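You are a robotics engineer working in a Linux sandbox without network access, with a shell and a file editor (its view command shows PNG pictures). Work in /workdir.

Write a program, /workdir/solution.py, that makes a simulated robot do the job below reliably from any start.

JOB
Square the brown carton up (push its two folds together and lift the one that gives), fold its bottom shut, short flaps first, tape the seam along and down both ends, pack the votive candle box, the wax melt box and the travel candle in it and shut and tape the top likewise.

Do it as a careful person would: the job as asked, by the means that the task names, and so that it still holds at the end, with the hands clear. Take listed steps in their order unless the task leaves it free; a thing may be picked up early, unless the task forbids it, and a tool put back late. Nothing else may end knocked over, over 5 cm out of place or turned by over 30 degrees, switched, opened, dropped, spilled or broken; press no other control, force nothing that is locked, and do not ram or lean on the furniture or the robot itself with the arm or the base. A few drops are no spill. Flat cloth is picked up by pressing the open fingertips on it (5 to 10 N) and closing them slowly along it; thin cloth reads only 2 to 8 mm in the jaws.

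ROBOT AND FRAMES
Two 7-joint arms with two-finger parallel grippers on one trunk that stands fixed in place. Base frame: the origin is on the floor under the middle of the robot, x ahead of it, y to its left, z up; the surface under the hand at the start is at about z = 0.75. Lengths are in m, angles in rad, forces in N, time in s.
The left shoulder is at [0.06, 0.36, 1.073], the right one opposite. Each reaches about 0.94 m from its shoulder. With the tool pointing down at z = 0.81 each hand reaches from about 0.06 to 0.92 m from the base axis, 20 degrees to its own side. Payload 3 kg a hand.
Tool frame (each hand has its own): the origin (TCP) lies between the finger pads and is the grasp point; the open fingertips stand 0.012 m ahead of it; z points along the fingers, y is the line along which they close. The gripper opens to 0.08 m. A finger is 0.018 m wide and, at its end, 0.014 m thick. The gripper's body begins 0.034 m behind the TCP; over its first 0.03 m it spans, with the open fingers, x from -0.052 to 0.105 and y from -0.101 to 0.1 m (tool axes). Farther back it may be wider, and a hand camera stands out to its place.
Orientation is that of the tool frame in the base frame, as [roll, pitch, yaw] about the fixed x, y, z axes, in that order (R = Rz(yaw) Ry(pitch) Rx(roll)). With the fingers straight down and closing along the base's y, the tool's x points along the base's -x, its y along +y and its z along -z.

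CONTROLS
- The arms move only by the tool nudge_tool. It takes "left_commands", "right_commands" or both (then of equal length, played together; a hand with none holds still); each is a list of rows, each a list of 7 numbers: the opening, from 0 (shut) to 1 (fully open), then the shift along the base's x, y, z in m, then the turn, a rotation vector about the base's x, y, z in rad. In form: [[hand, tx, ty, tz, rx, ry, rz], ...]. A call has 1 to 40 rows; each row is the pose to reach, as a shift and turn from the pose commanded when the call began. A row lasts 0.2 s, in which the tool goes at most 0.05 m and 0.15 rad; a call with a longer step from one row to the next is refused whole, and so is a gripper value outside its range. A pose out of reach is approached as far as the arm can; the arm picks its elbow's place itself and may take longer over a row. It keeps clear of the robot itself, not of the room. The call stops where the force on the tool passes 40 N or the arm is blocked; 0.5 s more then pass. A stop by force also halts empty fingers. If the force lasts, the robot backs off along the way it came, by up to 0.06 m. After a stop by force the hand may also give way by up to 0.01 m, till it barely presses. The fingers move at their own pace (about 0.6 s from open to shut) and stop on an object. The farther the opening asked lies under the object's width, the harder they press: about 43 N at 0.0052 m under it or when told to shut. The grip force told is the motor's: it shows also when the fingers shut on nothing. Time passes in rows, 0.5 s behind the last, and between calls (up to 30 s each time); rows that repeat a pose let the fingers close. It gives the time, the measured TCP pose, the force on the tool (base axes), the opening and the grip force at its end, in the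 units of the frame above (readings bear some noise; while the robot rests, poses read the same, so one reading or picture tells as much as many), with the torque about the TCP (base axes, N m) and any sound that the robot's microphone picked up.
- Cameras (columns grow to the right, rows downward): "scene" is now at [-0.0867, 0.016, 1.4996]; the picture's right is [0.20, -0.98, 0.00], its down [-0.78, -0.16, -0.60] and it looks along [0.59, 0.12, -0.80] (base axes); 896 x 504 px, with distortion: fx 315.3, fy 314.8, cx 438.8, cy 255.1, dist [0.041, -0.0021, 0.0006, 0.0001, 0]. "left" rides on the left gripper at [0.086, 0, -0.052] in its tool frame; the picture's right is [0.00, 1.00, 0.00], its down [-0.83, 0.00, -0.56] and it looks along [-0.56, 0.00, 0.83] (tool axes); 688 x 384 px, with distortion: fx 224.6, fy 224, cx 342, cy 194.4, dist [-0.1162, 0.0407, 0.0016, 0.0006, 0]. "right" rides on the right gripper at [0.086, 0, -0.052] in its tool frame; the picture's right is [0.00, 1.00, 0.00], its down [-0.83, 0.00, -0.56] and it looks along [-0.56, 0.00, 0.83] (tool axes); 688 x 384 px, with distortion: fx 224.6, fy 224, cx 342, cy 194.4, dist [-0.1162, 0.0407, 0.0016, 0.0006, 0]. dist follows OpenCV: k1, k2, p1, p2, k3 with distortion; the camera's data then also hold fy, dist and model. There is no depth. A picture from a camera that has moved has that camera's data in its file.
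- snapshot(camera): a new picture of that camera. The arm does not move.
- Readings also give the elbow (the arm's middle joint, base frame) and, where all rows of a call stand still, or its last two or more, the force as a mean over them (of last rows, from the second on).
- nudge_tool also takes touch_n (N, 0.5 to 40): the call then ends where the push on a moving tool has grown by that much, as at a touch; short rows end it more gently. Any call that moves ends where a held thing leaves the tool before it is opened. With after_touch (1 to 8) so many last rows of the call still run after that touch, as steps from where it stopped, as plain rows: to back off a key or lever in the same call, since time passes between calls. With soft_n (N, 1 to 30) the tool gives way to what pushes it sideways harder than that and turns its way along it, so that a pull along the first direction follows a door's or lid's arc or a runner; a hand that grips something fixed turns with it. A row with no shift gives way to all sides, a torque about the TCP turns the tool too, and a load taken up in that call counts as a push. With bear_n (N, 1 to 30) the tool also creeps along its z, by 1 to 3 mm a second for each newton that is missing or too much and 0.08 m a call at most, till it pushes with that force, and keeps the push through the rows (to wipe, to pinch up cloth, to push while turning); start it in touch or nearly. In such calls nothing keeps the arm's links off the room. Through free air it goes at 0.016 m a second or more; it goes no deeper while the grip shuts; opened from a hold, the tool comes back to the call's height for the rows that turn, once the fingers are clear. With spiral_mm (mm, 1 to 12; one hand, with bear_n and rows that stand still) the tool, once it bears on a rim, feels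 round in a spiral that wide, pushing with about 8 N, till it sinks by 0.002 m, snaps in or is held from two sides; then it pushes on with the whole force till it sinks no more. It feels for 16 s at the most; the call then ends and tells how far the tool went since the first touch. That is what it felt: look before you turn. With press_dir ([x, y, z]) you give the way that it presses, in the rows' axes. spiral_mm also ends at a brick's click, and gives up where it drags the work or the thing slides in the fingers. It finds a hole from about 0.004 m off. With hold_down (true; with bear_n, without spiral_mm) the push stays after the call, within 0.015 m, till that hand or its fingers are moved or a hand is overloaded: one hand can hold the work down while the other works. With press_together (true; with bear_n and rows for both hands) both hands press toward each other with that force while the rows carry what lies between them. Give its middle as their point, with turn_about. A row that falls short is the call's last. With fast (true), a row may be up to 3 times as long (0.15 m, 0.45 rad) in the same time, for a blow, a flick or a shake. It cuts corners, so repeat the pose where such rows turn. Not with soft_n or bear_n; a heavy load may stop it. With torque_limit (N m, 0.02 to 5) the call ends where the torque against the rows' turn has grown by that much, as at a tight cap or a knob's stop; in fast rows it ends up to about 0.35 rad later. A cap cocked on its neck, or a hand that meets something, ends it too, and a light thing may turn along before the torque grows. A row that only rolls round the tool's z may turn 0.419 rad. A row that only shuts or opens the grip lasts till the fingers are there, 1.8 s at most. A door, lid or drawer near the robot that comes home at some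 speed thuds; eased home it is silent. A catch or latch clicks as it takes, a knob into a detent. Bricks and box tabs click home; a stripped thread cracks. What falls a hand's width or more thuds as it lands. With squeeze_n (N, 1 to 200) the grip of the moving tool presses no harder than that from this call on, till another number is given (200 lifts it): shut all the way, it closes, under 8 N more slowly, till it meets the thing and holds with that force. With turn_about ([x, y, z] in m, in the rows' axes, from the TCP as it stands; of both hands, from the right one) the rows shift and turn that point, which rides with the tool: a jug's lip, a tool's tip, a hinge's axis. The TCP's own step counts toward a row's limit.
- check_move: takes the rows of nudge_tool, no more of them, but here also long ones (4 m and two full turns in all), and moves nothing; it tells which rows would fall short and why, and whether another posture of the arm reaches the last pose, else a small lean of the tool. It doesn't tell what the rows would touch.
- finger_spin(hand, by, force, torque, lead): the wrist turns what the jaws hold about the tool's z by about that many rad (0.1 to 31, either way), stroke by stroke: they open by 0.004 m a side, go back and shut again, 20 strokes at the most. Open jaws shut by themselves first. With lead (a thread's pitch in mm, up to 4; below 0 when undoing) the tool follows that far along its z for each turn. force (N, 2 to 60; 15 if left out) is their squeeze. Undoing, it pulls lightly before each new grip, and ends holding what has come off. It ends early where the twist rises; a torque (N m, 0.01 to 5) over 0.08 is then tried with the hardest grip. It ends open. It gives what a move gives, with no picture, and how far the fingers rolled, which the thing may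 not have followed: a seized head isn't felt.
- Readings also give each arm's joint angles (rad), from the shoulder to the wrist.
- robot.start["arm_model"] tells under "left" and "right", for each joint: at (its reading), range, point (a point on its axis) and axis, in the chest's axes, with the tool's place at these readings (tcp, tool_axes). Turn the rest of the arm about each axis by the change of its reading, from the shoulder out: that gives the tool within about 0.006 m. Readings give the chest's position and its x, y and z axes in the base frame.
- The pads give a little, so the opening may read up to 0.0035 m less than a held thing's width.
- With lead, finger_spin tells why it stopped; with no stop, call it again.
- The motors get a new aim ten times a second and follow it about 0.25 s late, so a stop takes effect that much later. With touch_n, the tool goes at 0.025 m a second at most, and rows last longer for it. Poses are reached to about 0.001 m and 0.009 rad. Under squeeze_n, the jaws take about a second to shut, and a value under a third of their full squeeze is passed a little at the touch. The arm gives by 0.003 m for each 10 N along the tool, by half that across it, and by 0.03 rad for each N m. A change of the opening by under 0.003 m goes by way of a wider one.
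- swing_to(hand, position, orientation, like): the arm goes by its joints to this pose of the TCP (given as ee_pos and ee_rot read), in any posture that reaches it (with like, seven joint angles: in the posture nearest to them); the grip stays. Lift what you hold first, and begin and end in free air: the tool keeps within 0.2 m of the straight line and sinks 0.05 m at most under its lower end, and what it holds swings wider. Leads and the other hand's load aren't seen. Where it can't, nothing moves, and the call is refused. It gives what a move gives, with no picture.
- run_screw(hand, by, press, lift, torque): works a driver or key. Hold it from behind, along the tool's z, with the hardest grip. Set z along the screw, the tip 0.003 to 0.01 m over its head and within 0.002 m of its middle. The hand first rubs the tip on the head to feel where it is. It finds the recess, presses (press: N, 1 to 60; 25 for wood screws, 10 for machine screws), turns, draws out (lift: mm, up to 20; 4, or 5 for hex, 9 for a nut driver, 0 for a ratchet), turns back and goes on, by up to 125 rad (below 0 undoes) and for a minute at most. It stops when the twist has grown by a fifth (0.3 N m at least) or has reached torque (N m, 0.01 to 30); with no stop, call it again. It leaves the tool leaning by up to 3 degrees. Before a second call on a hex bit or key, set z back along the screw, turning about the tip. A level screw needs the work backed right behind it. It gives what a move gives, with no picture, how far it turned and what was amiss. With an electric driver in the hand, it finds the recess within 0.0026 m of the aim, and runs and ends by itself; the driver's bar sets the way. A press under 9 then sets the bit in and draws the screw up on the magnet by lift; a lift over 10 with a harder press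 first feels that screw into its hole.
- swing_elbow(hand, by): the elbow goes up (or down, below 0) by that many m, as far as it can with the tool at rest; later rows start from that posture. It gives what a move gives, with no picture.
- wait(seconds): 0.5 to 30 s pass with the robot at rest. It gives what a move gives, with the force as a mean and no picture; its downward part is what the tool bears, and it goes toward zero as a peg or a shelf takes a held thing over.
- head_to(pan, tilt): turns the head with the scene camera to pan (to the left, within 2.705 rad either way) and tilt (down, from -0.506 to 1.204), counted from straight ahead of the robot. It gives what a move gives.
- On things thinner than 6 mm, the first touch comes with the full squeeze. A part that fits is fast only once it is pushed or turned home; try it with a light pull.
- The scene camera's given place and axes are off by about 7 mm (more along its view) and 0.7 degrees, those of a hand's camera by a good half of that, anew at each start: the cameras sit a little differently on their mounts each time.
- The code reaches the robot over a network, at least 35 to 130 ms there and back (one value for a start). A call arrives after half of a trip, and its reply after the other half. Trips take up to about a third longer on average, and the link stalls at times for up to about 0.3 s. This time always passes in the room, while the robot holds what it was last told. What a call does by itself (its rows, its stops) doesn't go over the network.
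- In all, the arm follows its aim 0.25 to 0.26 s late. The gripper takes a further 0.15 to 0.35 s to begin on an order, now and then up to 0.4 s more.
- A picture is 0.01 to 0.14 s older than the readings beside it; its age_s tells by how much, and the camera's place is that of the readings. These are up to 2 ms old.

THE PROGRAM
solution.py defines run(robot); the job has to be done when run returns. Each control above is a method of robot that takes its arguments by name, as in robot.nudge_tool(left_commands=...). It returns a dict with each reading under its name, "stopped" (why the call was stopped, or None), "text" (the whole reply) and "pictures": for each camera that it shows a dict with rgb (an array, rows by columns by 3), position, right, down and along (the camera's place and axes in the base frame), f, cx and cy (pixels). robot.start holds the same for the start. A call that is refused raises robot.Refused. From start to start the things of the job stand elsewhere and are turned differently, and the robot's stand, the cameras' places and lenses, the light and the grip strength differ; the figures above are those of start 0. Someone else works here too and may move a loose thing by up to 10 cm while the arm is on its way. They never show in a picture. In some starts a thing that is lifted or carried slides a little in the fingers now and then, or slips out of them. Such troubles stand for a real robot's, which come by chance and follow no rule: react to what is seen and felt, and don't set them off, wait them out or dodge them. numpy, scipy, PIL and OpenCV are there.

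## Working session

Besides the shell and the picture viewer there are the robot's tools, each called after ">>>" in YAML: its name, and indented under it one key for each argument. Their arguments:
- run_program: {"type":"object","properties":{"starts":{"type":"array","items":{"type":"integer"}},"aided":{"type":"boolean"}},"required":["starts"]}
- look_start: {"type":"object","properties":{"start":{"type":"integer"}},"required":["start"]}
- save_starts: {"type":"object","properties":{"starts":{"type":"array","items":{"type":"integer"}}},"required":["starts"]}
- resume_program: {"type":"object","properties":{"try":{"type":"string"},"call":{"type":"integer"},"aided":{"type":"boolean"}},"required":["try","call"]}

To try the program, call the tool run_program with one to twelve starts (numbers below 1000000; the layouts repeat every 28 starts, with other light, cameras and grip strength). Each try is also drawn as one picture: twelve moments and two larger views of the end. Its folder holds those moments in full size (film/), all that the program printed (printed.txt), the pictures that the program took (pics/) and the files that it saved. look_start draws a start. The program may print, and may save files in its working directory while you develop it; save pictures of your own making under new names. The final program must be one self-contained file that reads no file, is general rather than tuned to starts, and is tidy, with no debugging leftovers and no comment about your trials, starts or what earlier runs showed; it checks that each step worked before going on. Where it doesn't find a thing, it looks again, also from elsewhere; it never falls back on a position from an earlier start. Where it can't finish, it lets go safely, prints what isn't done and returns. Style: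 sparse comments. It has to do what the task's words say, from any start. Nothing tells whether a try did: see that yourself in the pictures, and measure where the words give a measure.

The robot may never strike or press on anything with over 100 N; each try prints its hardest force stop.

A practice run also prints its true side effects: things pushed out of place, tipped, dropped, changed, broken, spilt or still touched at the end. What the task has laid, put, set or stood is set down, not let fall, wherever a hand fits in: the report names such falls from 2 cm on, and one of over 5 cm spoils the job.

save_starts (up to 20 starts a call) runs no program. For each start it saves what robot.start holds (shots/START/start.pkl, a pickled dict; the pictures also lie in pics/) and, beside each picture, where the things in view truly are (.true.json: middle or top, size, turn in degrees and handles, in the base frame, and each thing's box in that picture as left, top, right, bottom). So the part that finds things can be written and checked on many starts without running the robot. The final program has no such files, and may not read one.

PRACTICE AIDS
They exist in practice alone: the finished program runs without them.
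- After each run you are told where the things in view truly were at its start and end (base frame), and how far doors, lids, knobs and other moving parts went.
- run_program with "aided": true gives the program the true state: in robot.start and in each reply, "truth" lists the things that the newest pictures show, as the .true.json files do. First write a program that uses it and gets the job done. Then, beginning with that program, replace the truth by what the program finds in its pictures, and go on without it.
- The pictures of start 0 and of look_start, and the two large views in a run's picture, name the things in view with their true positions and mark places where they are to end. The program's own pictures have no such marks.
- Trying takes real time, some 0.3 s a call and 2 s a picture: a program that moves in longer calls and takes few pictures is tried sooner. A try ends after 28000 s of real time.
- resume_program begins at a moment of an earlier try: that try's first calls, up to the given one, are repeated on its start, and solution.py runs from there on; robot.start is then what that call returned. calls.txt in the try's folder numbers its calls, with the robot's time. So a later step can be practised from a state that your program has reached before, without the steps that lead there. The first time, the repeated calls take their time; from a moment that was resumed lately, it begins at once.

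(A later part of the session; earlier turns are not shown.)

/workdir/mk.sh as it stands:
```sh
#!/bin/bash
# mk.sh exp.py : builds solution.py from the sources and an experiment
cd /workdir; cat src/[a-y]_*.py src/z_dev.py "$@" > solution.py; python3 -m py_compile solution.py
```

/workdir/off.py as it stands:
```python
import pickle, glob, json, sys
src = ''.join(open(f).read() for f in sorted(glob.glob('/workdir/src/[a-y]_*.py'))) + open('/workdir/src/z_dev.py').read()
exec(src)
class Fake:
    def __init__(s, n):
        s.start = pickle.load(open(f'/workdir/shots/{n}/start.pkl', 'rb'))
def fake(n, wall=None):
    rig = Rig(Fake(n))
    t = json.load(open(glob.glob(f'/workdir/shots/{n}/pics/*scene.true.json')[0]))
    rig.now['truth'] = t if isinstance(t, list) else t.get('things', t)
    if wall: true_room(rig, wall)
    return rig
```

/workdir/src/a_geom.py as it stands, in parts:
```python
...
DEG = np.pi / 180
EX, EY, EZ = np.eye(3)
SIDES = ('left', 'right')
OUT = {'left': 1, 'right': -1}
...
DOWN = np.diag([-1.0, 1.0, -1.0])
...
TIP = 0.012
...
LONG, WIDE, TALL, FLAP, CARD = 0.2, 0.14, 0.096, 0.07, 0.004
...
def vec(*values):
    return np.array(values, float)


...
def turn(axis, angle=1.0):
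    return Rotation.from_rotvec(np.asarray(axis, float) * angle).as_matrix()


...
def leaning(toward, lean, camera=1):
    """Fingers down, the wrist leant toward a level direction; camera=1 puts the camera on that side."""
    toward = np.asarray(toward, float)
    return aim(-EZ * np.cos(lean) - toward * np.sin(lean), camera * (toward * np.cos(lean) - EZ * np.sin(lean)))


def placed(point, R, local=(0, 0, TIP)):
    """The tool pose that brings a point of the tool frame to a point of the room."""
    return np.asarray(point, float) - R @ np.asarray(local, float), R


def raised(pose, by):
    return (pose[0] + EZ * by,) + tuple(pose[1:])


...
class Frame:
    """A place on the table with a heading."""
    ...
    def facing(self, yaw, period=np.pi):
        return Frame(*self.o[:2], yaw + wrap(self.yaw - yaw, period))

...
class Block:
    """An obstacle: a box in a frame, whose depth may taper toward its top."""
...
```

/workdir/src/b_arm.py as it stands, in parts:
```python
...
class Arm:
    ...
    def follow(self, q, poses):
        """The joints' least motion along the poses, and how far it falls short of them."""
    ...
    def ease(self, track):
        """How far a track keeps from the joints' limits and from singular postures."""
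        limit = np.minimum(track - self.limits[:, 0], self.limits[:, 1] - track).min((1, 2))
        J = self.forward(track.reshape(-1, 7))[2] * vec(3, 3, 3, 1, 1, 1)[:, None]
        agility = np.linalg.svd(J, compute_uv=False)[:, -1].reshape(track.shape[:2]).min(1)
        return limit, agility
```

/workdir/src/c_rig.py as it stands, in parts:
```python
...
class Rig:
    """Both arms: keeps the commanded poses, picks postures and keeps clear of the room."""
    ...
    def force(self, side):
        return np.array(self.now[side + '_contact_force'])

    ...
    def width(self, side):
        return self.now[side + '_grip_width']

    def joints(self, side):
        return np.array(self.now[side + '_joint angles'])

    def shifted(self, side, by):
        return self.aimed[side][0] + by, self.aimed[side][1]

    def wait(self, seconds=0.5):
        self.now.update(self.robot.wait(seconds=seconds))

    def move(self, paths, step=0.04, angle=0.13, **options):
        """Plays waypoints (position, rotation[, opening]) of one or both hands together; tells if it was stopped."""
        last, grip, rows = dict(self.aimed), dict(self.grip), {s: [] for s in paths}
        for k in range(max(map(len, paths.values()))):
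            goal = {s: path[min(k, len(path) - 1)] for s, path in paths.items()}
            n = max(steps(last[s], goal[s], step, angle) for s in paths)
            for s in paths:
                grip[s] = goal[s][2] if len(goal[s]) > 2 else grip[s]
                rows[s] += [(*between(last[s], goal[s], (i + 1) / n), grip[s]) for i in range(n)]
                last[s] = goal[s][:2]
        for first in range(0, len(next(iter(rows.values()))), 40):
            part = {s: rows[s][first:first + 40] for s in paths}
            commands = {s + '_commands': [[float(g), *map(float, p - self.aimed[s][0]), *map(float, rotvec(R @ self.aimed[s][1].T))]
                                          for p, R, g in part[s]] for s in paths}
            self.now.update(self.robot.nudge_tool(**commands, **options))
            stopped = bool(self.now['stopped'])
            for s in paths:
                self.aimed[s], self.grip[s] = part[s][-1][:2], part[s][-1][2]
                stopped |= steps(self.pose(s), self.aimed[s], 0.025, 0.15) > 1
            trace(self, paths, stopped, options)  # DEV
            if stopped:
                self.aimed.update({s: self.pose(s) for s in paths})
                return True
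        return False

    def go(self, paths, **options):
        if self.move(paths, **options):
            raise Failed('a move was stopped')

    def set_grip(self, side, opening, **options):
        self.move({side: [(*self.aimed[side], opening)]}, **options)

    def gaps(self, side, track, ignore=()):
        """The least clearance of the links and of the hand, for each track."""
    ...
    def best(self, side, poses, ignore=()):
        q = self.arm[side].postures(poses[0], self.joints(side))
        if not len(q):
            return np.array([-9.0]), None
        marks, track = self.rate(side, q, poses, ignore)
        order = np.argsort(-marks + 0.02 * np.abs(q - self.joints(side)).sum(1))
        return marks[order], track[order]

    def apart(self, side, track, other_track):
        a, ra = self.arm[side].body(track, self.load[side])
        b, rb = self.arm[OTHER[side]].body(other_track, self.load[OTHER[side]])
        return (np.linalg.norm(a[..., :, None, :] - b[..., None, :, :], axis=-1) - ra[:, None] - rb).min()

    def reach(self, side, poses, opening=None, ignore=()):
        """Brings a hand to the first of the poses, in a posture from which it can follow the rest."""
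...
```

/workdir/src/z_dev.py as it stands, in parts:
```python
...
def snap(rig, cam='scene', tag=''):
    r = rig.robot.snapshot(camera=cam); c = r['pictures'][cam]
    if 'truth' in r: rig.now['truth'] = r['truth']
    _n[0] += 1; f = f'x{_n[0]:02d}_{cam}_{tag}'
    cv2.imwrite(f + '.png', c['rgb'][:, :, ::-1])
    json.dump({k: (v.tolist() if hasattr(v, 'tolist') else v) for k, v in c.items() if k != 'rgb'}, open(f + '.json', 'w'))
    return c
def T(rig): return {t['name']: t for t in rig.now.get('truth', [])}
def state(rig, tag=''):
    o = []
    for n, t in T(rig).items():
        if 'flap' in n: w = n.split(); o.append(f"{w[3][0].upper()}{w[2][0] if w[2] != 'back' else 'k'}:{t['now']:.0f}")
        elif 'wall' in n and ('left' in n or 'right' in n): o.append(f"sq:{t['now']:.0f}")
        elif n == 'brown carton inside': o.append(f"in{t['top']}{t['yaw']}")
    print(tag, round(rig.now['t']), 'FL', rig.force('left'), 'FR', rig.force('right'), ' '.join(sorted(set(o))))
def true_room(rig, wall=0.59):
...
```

View /workdir/runs/028_start37/film.png

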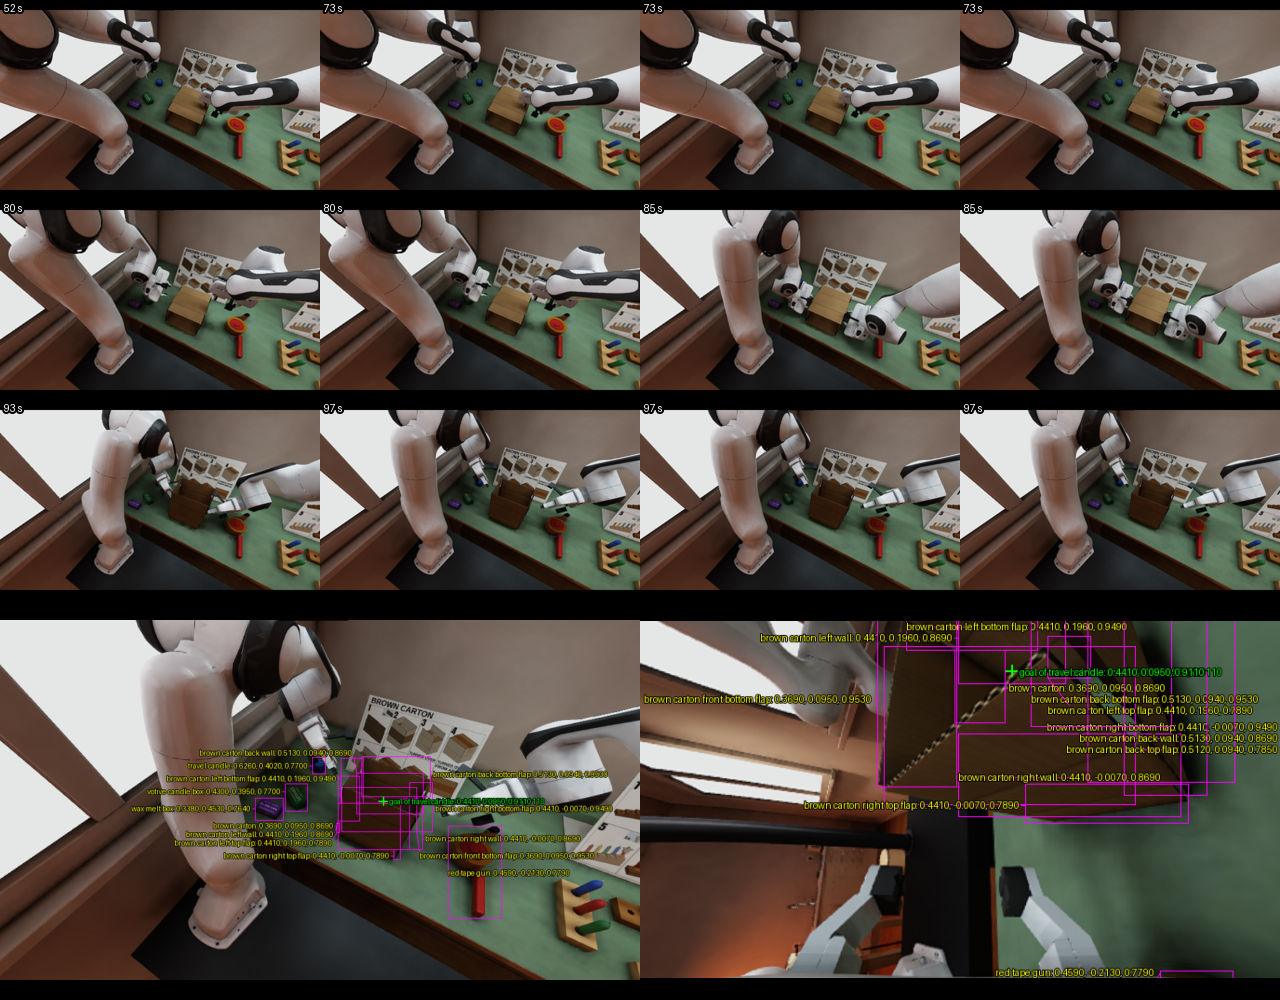

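```bash
cd /workdir && cat runs/028_start37/calls.txt | tail -20 | cut -c1-150; ls runs/028_start37
```

```text
27 42.6 s nudge_tool
28 44.1 s nudge_tool
29 45.5 s nudge_tool
30 46.9 s nudge_tool
31 48.4 s nudge_tool
32 51.2 s nudge_tool
33 52.4 s wait
34 72.9 s wait
35 73.0 s snapshot
36 74.3 s nudge_tool
37 79.5 s nudge_tool
38 82.9 s nudge_tool
39 85.1 s nudge_tool
40 86.1 s nudge_tool
41 87.0 s nudge_tool
42 92.6 s nudge_tool
43 94.1 s nudge_tool
44 95.7 s nudge_tool
45 96.9 s nudge_tool
46 97.0 s snapshot
calls.txt
film
film.png
pics
printed.txt
solution.py
x01_scene_.json
x01_scene_.png
x02_scene_.json
x02_scene_.png
```

```bash
cd /workdir && cat >> exp/ops.py <<'EOF'

def touching(point, normal, R):
    """The pose in which the fingertips' end rests on a surface."""
    return placed(point + normal * 0.009 * abs(R[:, 0] @ normal), R)

def flap_pose(hinge, out, angle, r, R, gap=0.0):
    along, normal = EZ * np.cos(angle) - out * np.sin(angle), EZ * np.sin(angle) + out * np.cos(angle)
    return touching(hinge + along * r + normal * (CARD / 2 + gap), normal, R)
EOF
cat > exp/e2.py <<'EOF'
def run(robot):
    rig = Rig(robot); snap(rig); true_room(rig)
    for n, t in T(rig).items():
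        if 'pivot' in t: print(n, t['pivot'], t['centre'], t.get('handles'))
    f = Frame(0.441, 0.0945, 0)
    def at(s, a, gap=0.0):
        out = OUT[s] * f.y
        r = np.interp(a, [0, 30, 90, 135], [0.05, 0.04, 0.022, 0.02])
        return flap_pose(f.at(0, OUT[s] * 0.1015, 0.167), out, a * DEG, r, leaning(out, np.interp(a, [90, 135], [45, 35]) * DEG, -1), gap)
    for s in SIDES:
        rig.reach(s, [at(s, 0, 0.03)] + [at(s, a) for a in (0, 45, 90, 135)], 0.5)
    rig.go({s: [at(s, 0, 0.005)] for s in SIDES})
    a0 = 0
    for a1 in (20, 45, 70, 90, 110, 135):
        rig.go({s: [at(s, a) for a in np.arange(a0, a1 + 1, 5)] for s in SIDES}, step=0.01); state(rig, f'at {a1}')
        a0 = max(-5, a1 - 65)
        rig.go({s: [at(s, a, 0.002) for a in np.arange(a1, a0 - 1, -5)] for s in SIDES}, step=0.01); state(rig, f'   back {a0}')
    rig.go({s: [rig.shifted(s, OUT[s] * f.y * 0.05 + EZ * 0.1)] for s in SIDES}); snap(rig); state(rig)
    rig.wait(20); state(rig)
EOF
./mk.sh exp/ops.py exp/e2.py
```

```text
(no output)
```

>>> resume_program:
  try: "028_start37"
  call: 46
  aided: true

```text
start 37: the program ran to its end; ended at 164 s after 19 calls; force stops 0; side effects: none; picture: runs/029_start37/film.png
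truly, at the start (base frame, m): brown carton middle [0.44, 0.16, 0.752], turned -90.0 degrees; votive candle box middle [0.43, 0.395, 0.77], turned 58.0 degrees; brown carton inside top [0.398, 0.16, 0.823], turned -90.0 degrees; wax melt box middle [0.338, 0.453, 0.764], turned 93.0 degrees; travel candle middle [0.626, 0.402, 0.77], turned 110.0 degrees; brown carton back wall middle [0.44, 0.02, 0.761], turned to 178.0 degrees (shut 90.0, open 0.0); brown carton back top flap middle [0.524, 0.02, 0.761], turned to 0.0 degrees (shut 90.0, open 0.0); brown carton front top flap middle [0.524, 0.16, 0.752], turned to 0.0 degrees (shut 90.0, open 0.0); brown carton left wall middle [0.44, 0.19, 0.758], turned to 2.0 degrees (shut 90.0, open 0.0); brown carton left top flap middle [0.52, 0.19, 0.758], turned to 0.0 degrees (shut 90.0, open 0.0); brown carton back bottom flap middle [0.356, 0.02, 0.761], turned to 0.0 degrees (shut 90.0, open 0.0); brown carton front bottom flap middle [0.356, 0.16, 0.752], turned to 0.0 degrees (shut 90.0, open 0.0); brown carton left bottom flap middle [0.36, 0.19, 0.758], turned to 0.0 degrees (shut 90.0, open 0.0); carton leaflet middle [0.769, 0.09, 0.883], turned -90.0 degrees; red tape gun middle [0.459, -0.213, 0.779], turned 5.0 degrees
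truly, at the end (base frame, m): brown carton middle [0.37, 0.096, 0.869], turned -87.0 degrees; votive candle box middle [0.43, 0.395, 0.77], turned 58.0 degrees; brown carton inside top [0.442, 0.1, 0.911], turned -87.0 degrees; wax melt box middle [0.338, 0.453, 0.764], turned 93.0 degrees; travel candle middle [0.626, 0.402, 0.77], turned 110.0 degrees; brown carton left bottom flap middle [0.437, 0.174, 0.94], turned to 42.3 degrees (shut 90.0, open 0.0); brown carton right bottom flap middle [0.448, 0.017, 0.941], turned to 39.9 degrees (shut 90.0, open 0.0); brown carton left wall middle [0.437, 0.198, 0.869], turned to 86.7 degrees (shut 90.0, open 0.0); brown carton front bottom flap middle [0.37, 0.096, 0.953], turned to -1.5 degrees (shut 90.0, open 0.0); brown carton right wall middle [0.448, -0.006, 0.869], turned to 86.7 degrees (shut 90.0, open 0.0); brown carton back bottom flap middle [0.515, 0.096, 0.953], turned to -1.5 degrees (shut 90.0, open 0.0); brown carton back wall middle [0.514, 0.096, 0.869], turned to 93.3 degrees (shut 90.0, open 0.0); brown carton left top flap middle [0.437, 0.198, 0.789], turned to -0.0 degrees (shut 90.0, open 0.0); brown carton right top flap middle [0.448, -0.006, 0.789], turned to -0.0 degrees (shut 90.0, open 0.0); brown carton front top flap middle [0.371, 0.096, 0.785], turned to 0.6 degrees (shut 90.0, open 0.0); brown carton back top flap middle [0.514, 0.096, 0.785], turned to 1.0 degrees (shut 90.0, open 0.0)
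truly, parts that move: brown carton back wall turns from 90 (shut) to 0 (open) degrees: 178 at the start, 90 to 178 on the way, 93.3 at the end; brown carton back top flap turns from 90 (shut) to 0 (open) degrees: 0 at the start, 0 to 2.6 on the way, 1 at the end; brown carton front top flap turns from 90 (shut) to 0 (open) degrees: 0 at the start, -0.9 to 0.9 on the way, 0.6 at the end; brown carton left wall turns from 90 (shut) to 0 (open) degrees: 2 at the start, 2 to 90 on the way, 86.7 at the end; brown carton left top flap turns from 90 (shut) to 0 (open) degrees: 0 at the start, 0 to 0 on the way, -0 at the end; brown carton back bottom flap turns from 90 (shut) to 0 (open) degrees: 0 at the start, -1.5 to 0 on the way, -1.5 at the end; brown carton front bottom flap turns from 90 (shut) to 0 (open) degrees: 0 at the start, -2.3 to 0.1 on the way, -1.5 at the end; brown carton left bottom flap turns from 90 (shut) to 0 (open) degrees: 0 at the start, 0 to 81.9 on the way, 42.3 at the end
wn carton right wall [0.371, -0.005, 0.869] [0.441, -0.007, 0.869] None
brown carton left wall [0.512, 0.194, 0.869] [0.442, 0.197, 0.869] None
brown carton front bottom flap [0.369, 0.095, 0.917] [0.37, 0.095, 0.953] [[0.37, 0.128, 0.98]]
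brown carton back bottom flap [0.513, 0.094, 0.917] [0.513, 0.094, 0.953] [[0.513, 0.062, 0.98]]
brown carton right top flap [0.441, -0.007, 0.825] [0.441, -0.007, 0.789] [[0.441, -0.007, 0.762]]
brown carton left top flap [0.442, 0.197, 0.825] [0.442, 0.197, 0.789] [[0.442, 0.197, 0.762]]
brown carton back wall [0.511, -0.006, 0.869] [0.513, 0.094, 0.869] None
brown carton back top flap [0.513, 0.094, 0.821] [0.512, 0.094, 0.785] [[0.511, 0.094, 0.758]]
at 20 104 FL [-1.4  3.2  3.6] FR [ 0.5 -2.6  4.8] Bf:0 Bk:0 Bl:17 Br:18 Tf:0 Tk:1 Tl:0 Tr:-0 in[0.441, 0.094, 0.911]-90.0 sq:90
   back -5 106 FL [-0.3  0.2  0.6] FR [-0.5 -0.1 -0.2] Bf:0 Bk:0 Bl:4 Br:5 Tf:0 Tk:1 Tl:0 Tr:-0 in[0.441, 0.094, 0.911]-90.0 sq:90
at 45 109 FL [-0.2  1.6  6.4] FR [-0.8 -1.4  5.3] Bf:0 Bk:0 Bl:39 Br:41 Tf:1 Tk:1 Tl:0 Tr:-0 in[0.441, 0.094, 0.911]-90.0 sq:90
   back -5 112 FL [-0.5  0.2 -0.2] FR [0.  0.4 0.4] Bf:0 Bk:0 Bl:17 Br:18 Tf:1 Tk:1 Tl:0 Tr:-0 in[0.443, 0.095, 0.911]-89.0 sq:89
at 70 115 FL [ 0.1  0.4 10.3] FR [ 0.  -0.7  9.7] Bf:0 Bk:0 Bl:52 Br:52 Tf:1 Tk:1 Tl:0 Tr:-0 in[0.443, 0.095, 0.911]-89.0 sq:89
   back 5 119 FL [ 0.4  0.5 -0.8] FR [0.6 0.8 0.1] Bf:0 Bk:0 Bl:24 Br:24 Tf:1 Tk:1 Tl:0 Tr:-0 in[0.443, 0.097, 0.911]-88.0 sq:88
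at 90 123 FL [-0.6 -1.9 11.3] FR [ 0.   1.4 13.1] Bf:0 Bk:0 Bl:62 Br:61 Tf:1 Tk:1 Tl:0 Tr:-0 in[0.443, 0.097, 0.911]-88.0 sq:88
   back 25 127 FL [0.2 0.2 0. ] FR [-0.1 -0.4  1. ] Bf:0 Bk:0 Bl:30 Br:29 Tf:1 Tk:1 Tl:0 Tr:-0 in[0.442, 0.098, 0.911]-87.0 sq:87
at 110 131 FL [-0.5 -1.7 14. ] FR [-0.3  1.6 12.4] Bf:0 Bk:-0 Bl:82 Br:76 Tf:0 Tk:1 Tl:0 Tr:-0 in[0.443, 0.098, 0.911]-87.0 sq:87
   back 45 134 FL [-0.2  0.3  0.5] FR [-0.2  0.3 -0.3] Bf:0 Bk:-0 Bl:41 Br:38 Tf:0 Tk:1 Tl:0 Tr:-0 in[0.442, 0.099, 0.911]-87.0 sq:87
at 135 139 FL [-2.   8.4 33.8] FR [ 0.5 -3.1 29.1] Bf:-2 Bk:-1 Bl:77 Br:73 Tf:-1 Tk:3 Tl:0 Tr:-0 in[0.444, 0.099, 0.911]-87.0 sq:87
   back 70 142 FL [0.  3.7 1.4] FR [ 0.3 -3.1  1.1] Bf:-2 Bk:-2 Bl:57 Br:51 Tf:0 Tk:1 Tl:-0 Tr:-0 in[0.443, 0.1, 0.911]-87.0 sq:87
 144 FL [0.9 0.  0.1] FR [-0.1  0.4 -0.2] Bf:-2 Bk:-2 Bl:42 Br:40 Tf:1 Tk:1 Tl:-0 Tr:-0 in[0.442, 0.1, 0.911]-87.0 sq:87
 164 FL [0.4 0.  0. ] FR [ 0.3  0.  -0.3] Bf:-2 Bk:-2 Bl:42 Br:40 Tf:1 Tk:1 Tl:-0 Tr:-0 in[0.442, 0.1, 0.911]-87.0 sq:87
```

```bash
cd /workdir && cat >> exp/ops.py <<'EOF'

def carton_now(rig):
    t = T(rig); a = [t[f'brown carton {n} wall']['centre'] for n in ('left', 'right') if f'brown carton {n} wall' in t]
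    i = t['brown carton inside']
    if len(a) == 2:
        d = np.subtract(a[0], a[1]); return Frame(*np.mean(a, 0)[:2], np.arctan2(d[1], d[0]))
    return Frame(*i['top'][:2], i['yaw'] * DEG)

def yaw_by_flap(rig, side, f, goal, edge, top):
    """edge: +1/-1 which long flap (frame y)"""
    def at(frame, z, flip): return placed(frame.at(0, edge * 0.072, z), turn(EZ, frame.yaw + flip) @ DOWN)
    frames = [Frame(*(f.o + (goal.o - f.o) * k)[:2], f.yaw + (goal.yaw - f.yaw) * k) for k in np.linspace(0, 1, 10)]
    options = []
    for flip in (0, np.pi):
        path = [at(f, top + 0.04, flip), at(f, top - 0.025, flip)] + [at(g, top - 0.023, flip) for g in frames] + [at(goal, top + 0.04, flip)]
        options.append((rig.best(side, path)[0][0], flip, path))
    print([o[:2] for o in options])
    path = max(options, key=lambda o: o[0])[2]
    rig.reach(side, path, 0.5)
    rig.go({side: [path[1]]}, step=0.02)
    rig.set_grip(side, 0); state(rig, f'pinched {rig.width(side)}')
    rig.go({side: path[2:-1]}, step=0.01, angle=0.07); state(rig, 'turned')
    rig.set_grip(side, 0.5)
    rig.go({side: path[-1:]}); state(rig, 'free')
EOF
cat > exp/e3.py <<'EOF'
def run(robot):
    rig = Rig(robot); snap(rig); true_room(rig)
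    f = carton_now(rig); print(f)
    rig.go({'left': [rig.shifted('left', vec(0, 0.08, 0.05))], 'right': [rig.shifted('right', vec(0, -0.03, 0.08))]})
    yaw_by_flap(rig, 'right', f, Frame(0.47, 0.08, 0), -1, 0.239)
    rig.go({'right': [rig.shifted('right', vec(0, -0.1, 0.02))]})
    snap(rig); f = carton_now(rig).facing(0); print(f)
    def at(s, a, gap=0.0):
        out = OUT[s] * f.y
        return flap_pose(f.at(0, OUT[s] * 0.072, 0.167), out, a * DEG, 0.052, leaning(out, 45 * DEG, -1), gap)
    for s in SIDES:
        rig.reach(s, [at(s, 0, 0.03)] + [at(s, a) for a in (0, 45, 60)], 0.6)
    rig.go({s: [at(s, 0, 0.005)] for s in SIDES})
    a0 = 0
    for a1 in (10, 20, 30, 40, 50, 60):
        if rig.move({s: [at(s, a) for a in np.arange(a0, a1 + 1, 2.5)] for s in SIDES}, step=0.01): break
        state(rig, f'at {a1}'); a0 = a1
        if a1 in (20, 40): snap(rig)
        if np.linalg.norm(rig.force('left')) > 25: break
    snap(rig); snap(rig, 'left'); state(rig)
EOF
./mk.sh exp/ops.py exp/e3.py; tail -3 runs/029_start37/calls.txt
```

```text
63 143.6 s nudge_tool
64 143.7 s snapshot
65 164.4 s wait
```

>>> resume_program:
  try: "029_start37"
  call: 64
  aided: true

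```text
start 37: the program ran to its end; ended at 174 s after 19 calls; force stops 0; side effects: pa carton back bottom is still touched; pa carton front bottom is still touched; picture: runs/030_start37/film.png
truly, at the start (base frame, m): brown carton middle [0.44, 0.16, 0.752], turned -90.0 degrees; votive candle box middle [0.43, 0.395, 0.77], turned 58.0 degrees; brown carton inside top [0.398, 0.16, 0.823], turned -90.0 degrees; wax melt box middle [0.338, 0.453, 0.764], turned 93.0 degrees; travel candle middle [0.626, 0.402, 0.77], turned 110.0 degrees; brown carton back wall middle [0.44, 0.02, 0.761], turned to 178.0 degrees (shut 90.0, open 0.0); brown carton back top flap middle [0.524, 0.02, 0.761], turned to 0.0 degrees (shut 90.0, open 0.0); brown carton front top flap middle [0.524, 0.16, 0.752], turned to 0.0 degrees (shut 90.0, open 0.0); brown carton left wall middle [0.44, 0.19, 0.758], turned to 2.0 degrees (shut 90.0, open 0.0); brown carton left top flap middle [0.52, 0.19, 0.758], turned to 0.0 degrees (shut 90.0, open 0.0); brown carton back bottom flap middle [0.356, 0.02, 0.761], turned to 0.0 degrees (shut 90.0, open 0.0); brown carton front bottom flap middle [0.356, 0.16, 0.752], turned to 0.0 degrees (shut 90.0, open 0.0); brown carton left bottom flap middle [0.36, 0.19, 0.758], turned to 0.0 degrees (shut 90.0, open 0.0); carton leaflet middle [0.769, 0.09, 0.883], turned -90.0 degrees; red tape gun middle [0.459, -0.213, 0.779], turned 5.0 degrees
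truly, at the end (base frame, m): brown carton middle [0.475, 0.15, 0.869], turned 179.0 degrees; votive candle box middle [0.43, 0.395, 0.77], turned 58.0 degrees; brown carton inside top [0.474, 0.078, 0.911], turned 179.0 degrees; wax melt box middle [0.338, 0.453, 0.764], turned 93.0 degrees; travel candle middle [0.626, 0.402, 0.77], turned 110.0 degrees; brown carton back bottom flap middle [0.472, 0.009, 0.953], turned to 3.7 degrees (shut 90.0, open 0.0); brown carton front bottom flap middle [0.475, 0.148, 0.953], turned to 3.7 degrees (shut 90.0, open 0.0); brown carton back wall middle [0.472, 0.006, 0.869], turned to 90.2 degrees (shut 90.0, open 0.0); brown carton right bottom flap middle [0.394, 0.08, 0.941], turned to 38.8 degrees (shut 90.0, open 0.0); brown carton left bottom flap middle [0.552, 0.076, 0.941], turned to 40.0 degrees (shut 90.0, open 0.0); brown carton right wall middle [0.372, 0.08, 0.869], turned to 89.8 degrees (shut 90.0, open 0.0); brown carton left wall middle [0.575, 0.076, 0.869], turned to 89.8 degrees (shut 90.0, open 0.0); brown carton front top flap middle [0.475, 0.149, 0.785], turned to 1.4 degrees (shut 90.0, open 0.0); brown carton back top flap middle [0.472, 0.006, 0.785], turned to 0.3 degrees (shut 90.0, open 0.0); brown carton right top flap middle [0.372, 0.08, 0.789], turned to -0.0 degrees (shut 90.0, open 0.0); brown carton left top flap middle [0.575, 0.076, 0.789], turned to -0.0 degrees (shut 90.0, open 0.0)
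truly, parts that move: brown carton back wall turns from 90 (shut) to 0 (open) degrees: 178 at the start, 90.2 to 178 on the way, 90.2 at the end; brown carton back top flap turns from 90 (shut) to 0 (open) degrees: 0 at the start, 0 to 3.2 on the way, 0.3 at the end; brown carton front top flap turns from 90 (shut) to 0 (open) degrees: 0 at the start, -1.3 to 1.4 on the way, 1.4 at the end; brown carton left wall turns from 90 (shut) to 0 (open) degrees: 2 at the start, 2 to 89.8 on the way, 89.8 at the end; brown carton left top flap turns from 90 (shut) to 0 (open) degrees: 0 at the start, 0 to 0 on the way, -0 at the end; brown carton back bottom flap turns from 90 (shut) to 0 (open) degrees: 0 at the start, -2.5 to 3.7 on the way, 3.7 at the end; brown carton front bottom flap turns from 90 (shut) to 0 (open) degrees: 0 at the start, -3.4 to 3.7 on the way, 3.7 at the end; brown carton left bottom flap turns from 90 (shut) to 0 (open) degrees: 0 at the start, 0 to 72.6 on the way, 40 at the end
(0.4420, 0.0945, 93.9)
[(np.float64(1.2449062335113923), 0), (np.float64(0.8870836221374953), 3.141592653589793)]
  swing right 0.02 
pinched 0.0031 154 FL [-0.5 -0.4 -0.4] FR [0.4 0.6 0.4] Bf:-2 Bk:-0 Bl:40 Br:39 Tf:1 Tk:1 Tl:-0 Tr:-0 in[0.442, 0.099, 0.911]-86.0 sq:86
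turned 160 FL [ 0.3  0.6 -0.7] FR [ 0.3  0.1 -0.7] Bf:-1 Bk:-1 Bl:40 Br:39 Tf:1 Tk:1 Tl:-0 Tr:-0 in[0.475, 0.08, 0.913]180.0 sq:86
free 162 FL [-0.3 -0.2 -0.4] FR [-0.2 -0.1 -0.3] Bf:-1 Bk:-1 Bl:40 Br:39 Tf:1 Tk:1 Tl:-0 Tr:-0 in[0.475, 0.078, 0.911]-180.0 sq:86
(0.4695, 0.0785, -0.3)
at 10 172 FL [-5.8 12.9  1.1] FR [  5.3 -14.6  -1.3] Bf:4 Bk:4 Bl:40 Br:39 Tf:1 Tk:1 Tl:-0 Tr:-0 in[0.472, 0.077, 0.911]178.0 sq:90
at 20 174 FL [-4.5 37.9  4.2] FR [  3.8 -38.4   2.9] Bf:4 Bk:4 Bl:40 Br:39 Tf:1 Tk:0 Tl:-0 Tr:-0 in[0.474, 0.078, 0.911]179.0 sq:90
 174 FL [-4.5 37.9  4.2] FR [  3.8 -38.4   2.9] Bf:4 Bk:4 Bl:40 Br:39 Tf:1 Tk:0 Tl:-0 Tr:-0 in[0.474, 0.078, 0.911]179.0 sq:90
```

```bash
cd /workdir && cat > /tmp/t2.py <<'EOF'
exec(open('/workdir/off.py').read()); exec(open('/workdir/exp/ops.py').read())
rig = fake(9, 0.59)
for x, y, yaw, rim in ((0.47, 0.08, 0, 0.163), (0.47, 0.08, 0, 0.094), (0.42, 0.15, 0, 0.094), (0.62, 0.15, 0, 0.163), (0.47, 0.08, 20, 0.163), (0.47, 0.08, -20, 0.163)):
  f = Frame(x, y, yaw * DEG)
  for sign in (1, -1):
    o = []
    for lean, cam in ((20, 1), (30, 1), (40, 1), (30, -1), (45, -1)):
        tr = {}; r = []
        for s in SIDES:
            out = sign * OUT[s] * f.x
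            path = [flap_pose(f.at(0, 0, rim) + out * 0.1015, out, a * DEG, 0.052, leaning(out, lean * DEG, cam)) for a in (-45, 0, 45, 90, 110)]
            m, t = rig.best(s, path); r.append(m[0]); tr[s] = t[0] if t is not None else None
        gap = rig.apart('left', tr['left'][[0, -1]], tr['right'][[0, -1]]) if all(v is not None for v in tr.values()) else -9
        o.append(f'{lean},{cam}: {r[0]:.2f}/{r[1]:.2f}/{gap:.3f}')
    print(f, rim, 'left far ' if sign > 0 else 'left near', '  '.join(o))
EOF
time python3 /tmp/t2.py
```

```text
(0.4700, 0.0800, 0.0) 0.163 left far  20,1: 0.77/1.20/0.032  30,1: 0.14/1.22/0.064  40,1: -0.33/1.22/0.090  30,-1: 1.20/1.21/-0.038  45,-1: 0.83/1.22/0.021
(0.4700, 0.0800, 0.0) 0.163 left near 20,1: 1.02/0.74/0.026  30,1: 0.75/-9.00/-9.000  40,1: 0.59/-9.00/-9.000  30,-1: 0.75/-9.00/-9.000  45,-1: 0.46/-9.00/-9.000
(0.4700, 0.0800, 0.0) 0.094 left far  20,1: -0.44/1.17/0.038  30,1: -1.08/1.21/0.064  40,1: -1.55/1.22/0.090  30,-1: 0.61/1.21/-0.038  45,-1: -1.28/1.22/0.021
(0.4700, 0.0800, 0.0) 0.094 left near 20,1: 1.00/-0.47/0.032  30,1: 0.84/-1.17/0.064  40,1: 1.10/-9.00/-9.000  30,-1: 0.84/-0.01/-0.038  45,-1: 0.76/-9.00/-9.000
(0.4200, 0.1500, 0.0) 0.094 left far  20,1: 1.23/1.21/0.038  30,1: 1.20/1.24/0.064  40,1: 0.67/1.25/0.090  30,-1: 1.20/1.24/-0.038  45,-1: 0.11/1.26/0.021
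(0.4200, 0.1500, 0.0) 0.094 left near 20,1: 0.31/1.19/0.022  30,1: 0.69/-0.01/0.063  40,1: 0.88/-9.00/-9.000  30,-1: 0.42/-0.01/-0.038  45,-1: 0.41/-9.00/-9.000
(0.6200, 0.1500, 0.0) 0.163 left far  20,1: -9.00/1.24/-9.000  30,1: -9.00/1.25/-9.000  40,1: -9.00/1.25/-9.000  30,-1: -9.00/1.24/-9.000  45,-1: -9.00/1.24/-9.000
(0.6200, 0.1500, 0.0) 0.163 left near 20,1: 1.22/-9.00/-9.000  30,1: 1.19/-9.00/-9.000  40,1: 1.18/-9.00/-9.000  30,-1: 0.91/-9.00/-9.000  45,-1: 1.15/-9.00/-9.000
(0.4700, 0.0800, 20.0) 0.163 left far  20,1: 1.25/1.17/0.038  30,1: 0.90/1.19/0.064  40,1: 0.45/1.18/0.090  30,-1: 1.22/1.22/-0.038  45,-1: 1.06/1.17/0.021
(0.4700, 0.0800, 20.0) 0.163 left near 20,1: 1.21/-9.00/-9.000  30,1: 1.20/-9.00/-9.000  40,1: 1.19/-9.00/-9.000  30,-1: 1.18/-9.00/-9.000  45,-1: 1.19/-9.00/-9.000
(0.4700, 0.0800, -20.0) 0.163 left far  20,1: 1.23/1.25/0.018  30,1: 0.88/1.26/0.024  40,1: 0.27/1.24/-0.020  30,-1: 1.20/1.26/-0.038  45,-1: -9.00/1.26/-9.000
(0.4700, 0.0800, -20.0) 0.163 left near 20,1: 0.43/1.23/0.038  30,1: 0.25/0.89/0.047  40,1: 0.83/0.43/0.090  30,-1: 0.48/1.20/-0.038  45,-1: 0.78/0.97/0.021
real	0m14.678s
user	0m14.412s
sys	0m0.216s
```

```bash
cd /workdir && python3 - <<'EOF'
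s = open('exp/ops.py').read()
a = s.index('def touching'); b = s.index('def carton_now')
s = s[:a] + '''def touching(point, normal, R, width=0.0):
    """The pose in which the fingertips' end rests on a surface near a point."""
    n, half = R.T @ normal, vec(0.009, width / 2 + 0.014)
    corner = -np.tanh(n[:2] / 0.3) * [0.009, 0.014 if width == 0 else 0.0]
    return placed(point + normal * (np.abs(n[:2]) @ half + corner @ n[:2]), R, (*corner, TIP))

def flap_pose(hinge, out, angle, r, R, gap=0.0, face=1):
    along, normal = EZ * np.cos(angle) - out * np.sin(angle), face * (EZ * np.sin(angle) + out * np.cos(angle))
    return touching(hinge + along * r + normal * (CARD / 2 + gap), normal, R)

def arc(a, b, step=6):
    return np.linspace(a, b, int(abs(b - a) / step) + 2)

def spread_long(rig, f, rim, to=-95):
    def at(s, a, gap=0.0, r=0.058):
        out = OUT[s] * f.y
        return flap_pose(f.at(0, 0, rim) + out * 0.072, out, a * DEG, r, leaning(out, 15 * DEG), gap, -1)
    for s in SIDES:
        rig.reach(s, [raised(at(s, 0, 0.01), 0.04)] + [at(s, a) for a in (0, -45, to)], 0.0)
    rig.go({s: [at(s, 0, 0.01)] for s in SIDES}, step=0.02)
    rig.go({s: [at(s, a) for a in arc(0, to)] for s in SIDES}, step=0.01); state(rig, 'spread')
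    rig.go({s: [at(s, a, 0.002) for a in arc(to, -35, 12)] + [raised(at(s, -35), 0.05)] for s in SIDES}); state(rig, 'free')

def fold_short(rig, f, rim, start=0, to=112):
    def at(s, a, gap=0.0, r=0.052):
        out = OUT[s] * f.x
        return flap_pose(f.at(0, OUT[s] * 0.042, rim - CARD) + out * 0.1015, out, a * DEG, r, leaning(OUT[s] * f.y, 6 * DEG), gap)
    rig.go({s: [raised(at(s, start, 0.012), 0.05), at(s, start, 0.012)] for s in SIDES}, step=0.03)
    for a, b in ((start, 45), (45, 90), (90, to)):
        rig.go({s: [at(s, x) for x in arc(a, b)] for s in SIDES}, step=0.01); state(rig, f'short {b}')
    snap(rig)
    rig.go({s: [at(s, a, 0.002) for a in arc(to, 45, 12)] + [raised(at(s, 45), 0.05)] for s in SIDES}); state(rig, 'free')

def fold_long(rig, f, rim):
    def at(s, a, gap=0.0, r=0.058):
        out = OUT[s] * f.y
        return flap_pose(f.at(0, 0, rim) + out * 0.072, out, a * DEG, r, leaning(out, np.interp(a, [-45, 0, 45], [60, 45, 35]) * DEG), gap)
    hold = placed(f.at(0, 0.04, rim - 0.005), leaning(f.y, 3 * DEG))
    rig.go({'right': [(*raised(at('right', -55, 0.015), 0.06), 0.5), at('right', -55, 0.015)], 'left': [(*raised(hold, 0.065), 1.0)]})
    rig.go({'left': [hold]}, step=0.01); state(rig, 'held'); snap(rig)
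    for a, b in ((-55, 0), (0, 25), (25, 52)):
        rig.go({'right': [at('right', x) for x in arc(a, b)]}, step=0.01); state(rig, f'right {b}')
    snap(rig)
    rig.go({'left': [raised(hold, 0.02), (hold[0] + f.y * 0.02 + EZ * 0.09, hold[1])]}, step=0.02); state(rig, 'left off')
    rig.go({'right': [at('right', x) for x in arc(52, 93)]}, step=0.01); state(rig, 'right shut')
    rig.go({'left': [(*raised(at('left', -55, 0.015), 0.08), 0.5), at('left', -55, 0.015)]})
    for a, b in ((-55, 0), (0, 45), (45, 93)):
        rig.go({'left': [at('left', x) for x in arc(a, b)]}, step=0.01); state(rig, f'left {b}')
    snap(rig)

''' + s[b:]
open('exp/ops.py','w').write(s)
EOF
cat > exp/e4.py <<'EOF'
def run(robot):
    rig = Rig(robot); snap(rig); true_room(rig)
    f = Frame(0.441, 0.0945, np.pi / 2)
    rig.go({'left': [rig.shifted('left', vec(0, 0.08, 0.08))], 'right': [rig.shifted('right', vec(0, -0.03, 0.08))]})
    g = Frame(0.44, 0.08, 0)
    yaw_by_flap(rig, 'right', f, g, -1, 0.239)
    rig.go({'right': [rig.shifted('right', vec(0, -0.1, 0.02))]})
    snap(rig); print(carton_now(rig))
    spread_long(rig, g, 0.167)
    fold_short(rig, g, 0.167)
    fold_long(rig, g, 0.167)
EOF
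./mk.sh exp/ops.py exp/e4.py
```

```text
(no output)
```

>>> resume_program:
  try: "028_start37"
  call: 46
  aided: true

```text
start 37: the program crashed; ended at 98 s after 2 calls; force stops 1, the hardest at 40 N; side effects: none; picture: runs/031_start37/film.png
truly, at the start (base frame, m): brown carton middle [0.44, 0.16, 0.752], turned -90.0 degrees; votive candle box middle [0.43, 0.395, 0.77], turned 58.0 degrees; brown carton inside top [0.398, 0.16, 0.823], turned -90.0 degrees; wax melt box middle [0.338, 0.453, 0.764], turned 93.0 degrees; travel candle middle [0.626, 0.402, 0.77], turned 110.0 degrees; brown carton back wall middle [0.44, 0.02, 0.761], turned to 178.0 degrees (shut 90.0, open 0.0); brown carton back top flap middle [0.524, 0.02, 0.761], turned to 0.0 degrees (shut 90.0, open 0.0); brown carton front top flap middle [0.524, 0.16, 0.752], turned to 0.0 degrees (shut 90.0, open 0.0); brown carton left wall middle [0.44, 0.19, 0.758], turned to 2.0 degrees (shut 90.0, open 0.0); brown carton left top flap middle [0.52, 0.19, 0.758], turned to 0.0 degrees (shut 90.0, open 0.0); brown carton back bottom flap middle [0.356, 0.02, 0.761], turned to 0.0 degrees (shut 90.0, open 0.0); brown carton front bottom flap middle [0.356, 0.16, 0.752], turned to 0.0 degrees (shut 90.0, open 0.0); brown carton left bottom flap middle [0.36, 0.19, 0.758], turned to 0.0 degrees (shut 90.0, open 0.0); carton leaflet middle [0.769, 0.09, 0.883], turned -90.0 degrees; red tape gun middle [0.459, -0.213, 0.779], turned 5.0 degrees
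truly, at the end (base frame, m): brown carton middle [0.369, 0.095, 0.869], turned -90.0 degrees; votive candle box middle [0.43, 0.395, 0.77], turned 58.0 degrees; brown carton inside top [0.441, 0.095, 0.911], turned -90.0 degrees; wax melt box middle [0.338, 0.453, 0.764], turned 93.0 degrees; travel candle middle [0.626, 0.402, 0.77], turned 110.0 degrees; brown carton right bottom flap middle [0.441, -0.007, 0.949], turned to -0.0 degrees (shut 90.0, open 0.0); brown carton left bottom flap middle [0.442, 0.197, 0.949], turned to 0.0 degrees (shut 90.0, open 0.0); brown carton right wall middle [0.441, -0.007, 0.869], turned to 89.7 degrees (shut 90.0, open 0.0); brown carton left wall middle [0.442, 0.197, 0.869], turned to 89.7 degrees (shut 90.0, open 0.0); brown carton back bottom flap middle [0.513, 0.094, 0.953], turned to 0.0 degrees (shut 90.0, open 0.0); brown carton front bottom flap middle [0.37, 0.095, 0.953], turned to 0.1 degrees (shut 90.0, open 0.0); brown carton right top flap middle [0.441, -0.007, 0.789], turned to -0.0 degrees (shut 90.0, open 0.0); brown carton back wall middle [0.513, 0.094, 0.869], turned to 90.3 degrees (shut 90.0, open 0.0); brown carton left top flap middle [0.442, 0.197, 0.789], turned to 0.0 degrees (shut 90.0, open 0.0); red tape gun middle [0.459, -0.213, 0.779], turned 5.0 degrees; brown carton back top flap middle [0.512, 0.094, 0.785], turned to 1.9 degrees (shut 90.0, open 0.0)
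truly, parts that move: brown carton back wall turns from 90 (shut) to 0 (open) degrees: 178 at the start, 90.3 to 178 on the way, 90.3 at the end; brown carton back top flap turns from 90 (shut) to 0 (open) degrees: 0 at the start, 0 to 1.9 on the way, 1.9 at the end; brown carton front top flap turns from 90 (shut) to 0 (open) degrees: 0 at the start, 0 to 0 on the way, 0 at the end; brown carton left wall turns from 90 (shut) to 0 (open) degrees: 2 at the start, 2 to 89.7 on the way, 89.7 at the end; brown carton left top flap turns from 90 (shut) to 0 (open) degrees: 0 at the start, 0 to 0 on the way, 0 at the end; brown carton back bottom flap turns from 90 (shut) to 0 (open) degrees: 0 at the start, 0 to 0 on the way, 0 at the end; brown carton front bottom flap turns from 90 (shut) to 0 (open) degrees: 0 at the start, 0 to 0.1 on the way, 0.1 at the end; brown carton left bottom flap turns from 90 (shut) to 0 (open) degrees: 0 at the start, 0 to 0 on the way, 0 at the end
  TEXT ['the left wrist leant on something, up to 21 N']
  STOP 98.4 stopped in row 3 (left hand): the force on the tool passed its limit at 40 N (the readings are from after the  [('left', array([-0.0023, -0.0191, -0.0166])), ('right', array([ 0.001 ,  0.0051, -0.015 ]))]
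Traceback (most recent call last):
  File "solution.py", line 501, in run
    rig.go({'left': [rig.shifted('left', vec(0, 0.08, 0.08))], 'right': [rig.shifted('right', vec(0, -0.03, 0.08))]})
    ~~~~~~^^^^^^^^^^^^^^^^^^^^^^^^^^^^^^^^^^^^^^^^^^^^^^^^^^^^^^^^^^^^^^^^^^^^^^^^^^^^^^^^^^^^^^^^^^^^^^^^^^^^^^^^^^^
  File "solution.py", line 276, in go
    raise Failed('a move was stopped')
<run_path>.Failed: a move was stopped
```

```bash
cd /workdir && python3 - <<'EOF'
s = open('src/c_rig.py').read()
s = s.replace("""        for first in range(0, len(next(iter(rows.values()))), 40):
""", """        audit(self, rows)  # DEV
        for first in range(0, len(next(iter(rows.values()))), 40):
""")
open('src/c_rig.py','w').write(s)
s = open('src/z_dev.py').read()
s += '''
def audit(rig, rows):
    tr = {}
    for s in SIDES:
        if s not in rows: tr[s] = rig.joints(s)[None]; continue
        t, short = rig.arm[s].follow(rig.joints(s)[None], [r[:2] for r in rows[s]]); tr[s] = t[0]
        lim, ag = rig.arm[s].ease(t)
        bad = [f'{n} {min(g[0][0], g[1][0]):.3f}' for n in rig.room for g in [rig.gaps(s, t, [k for k in rig.room if k != n])] if n != 'carton' and min(g[0][0], g[1][0]) < 0]
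        if lim[0] < 0.05 or ag[0] < 0.05 or bad: print(f'  AUDIT {rig.now["t"]:.0f} {s} limit {lim[0]:.2f} agility {ag[0]:.2f}', bad)
    gap = rig.apart('left', tr['left'], tr['right'])
    if gap < 0.003: print(f'  AUDIT {rig.now["t"]:.0f} apart {gap:.3f}')
'''
open('src/z_dev.py','w').write(s)
s = open('exp/ops.py').read()
s += '''
def stand_by(rig, side, f, lateral=0.16, z=0.33):
    rig.reach(side, [(f.at(0, OUT[side] * lateral, z), leaning(OUT[side] * f.y, 10 * DEG))])
'''
open('exp/ops.py','w').write(s)
EOF
cat > exp/e4.py <<'EOF'
def run(robot):
    rig = Rig(robot); snap(rig); true_room(rig)
    f = Frame(0.441, 0.0945, np.pi / 2)
    g = Frame(0.44, 0.08, 0)
    rig.room['carton'] = Block(f, (-0.1, 0.1), (-0.07, 0.07), (0, 0.24))
    stand_by(rig, 'left', g, 0.24)
    yaw_by_flap(rig, 'right', f, g, -1, 0.239)
    del rig.room['carton']
    stand_by(rig, 'right', g)
    snap(rig); print(carton_now(rig))
    spread_long(rig, g, 0.167)
    fold_short(rig, g, 0.167)
    fold_long(rig, g, 0.167)
EOF
./mk.sh exp/ops.py exp/e4.py
```

```text
(no output)
```

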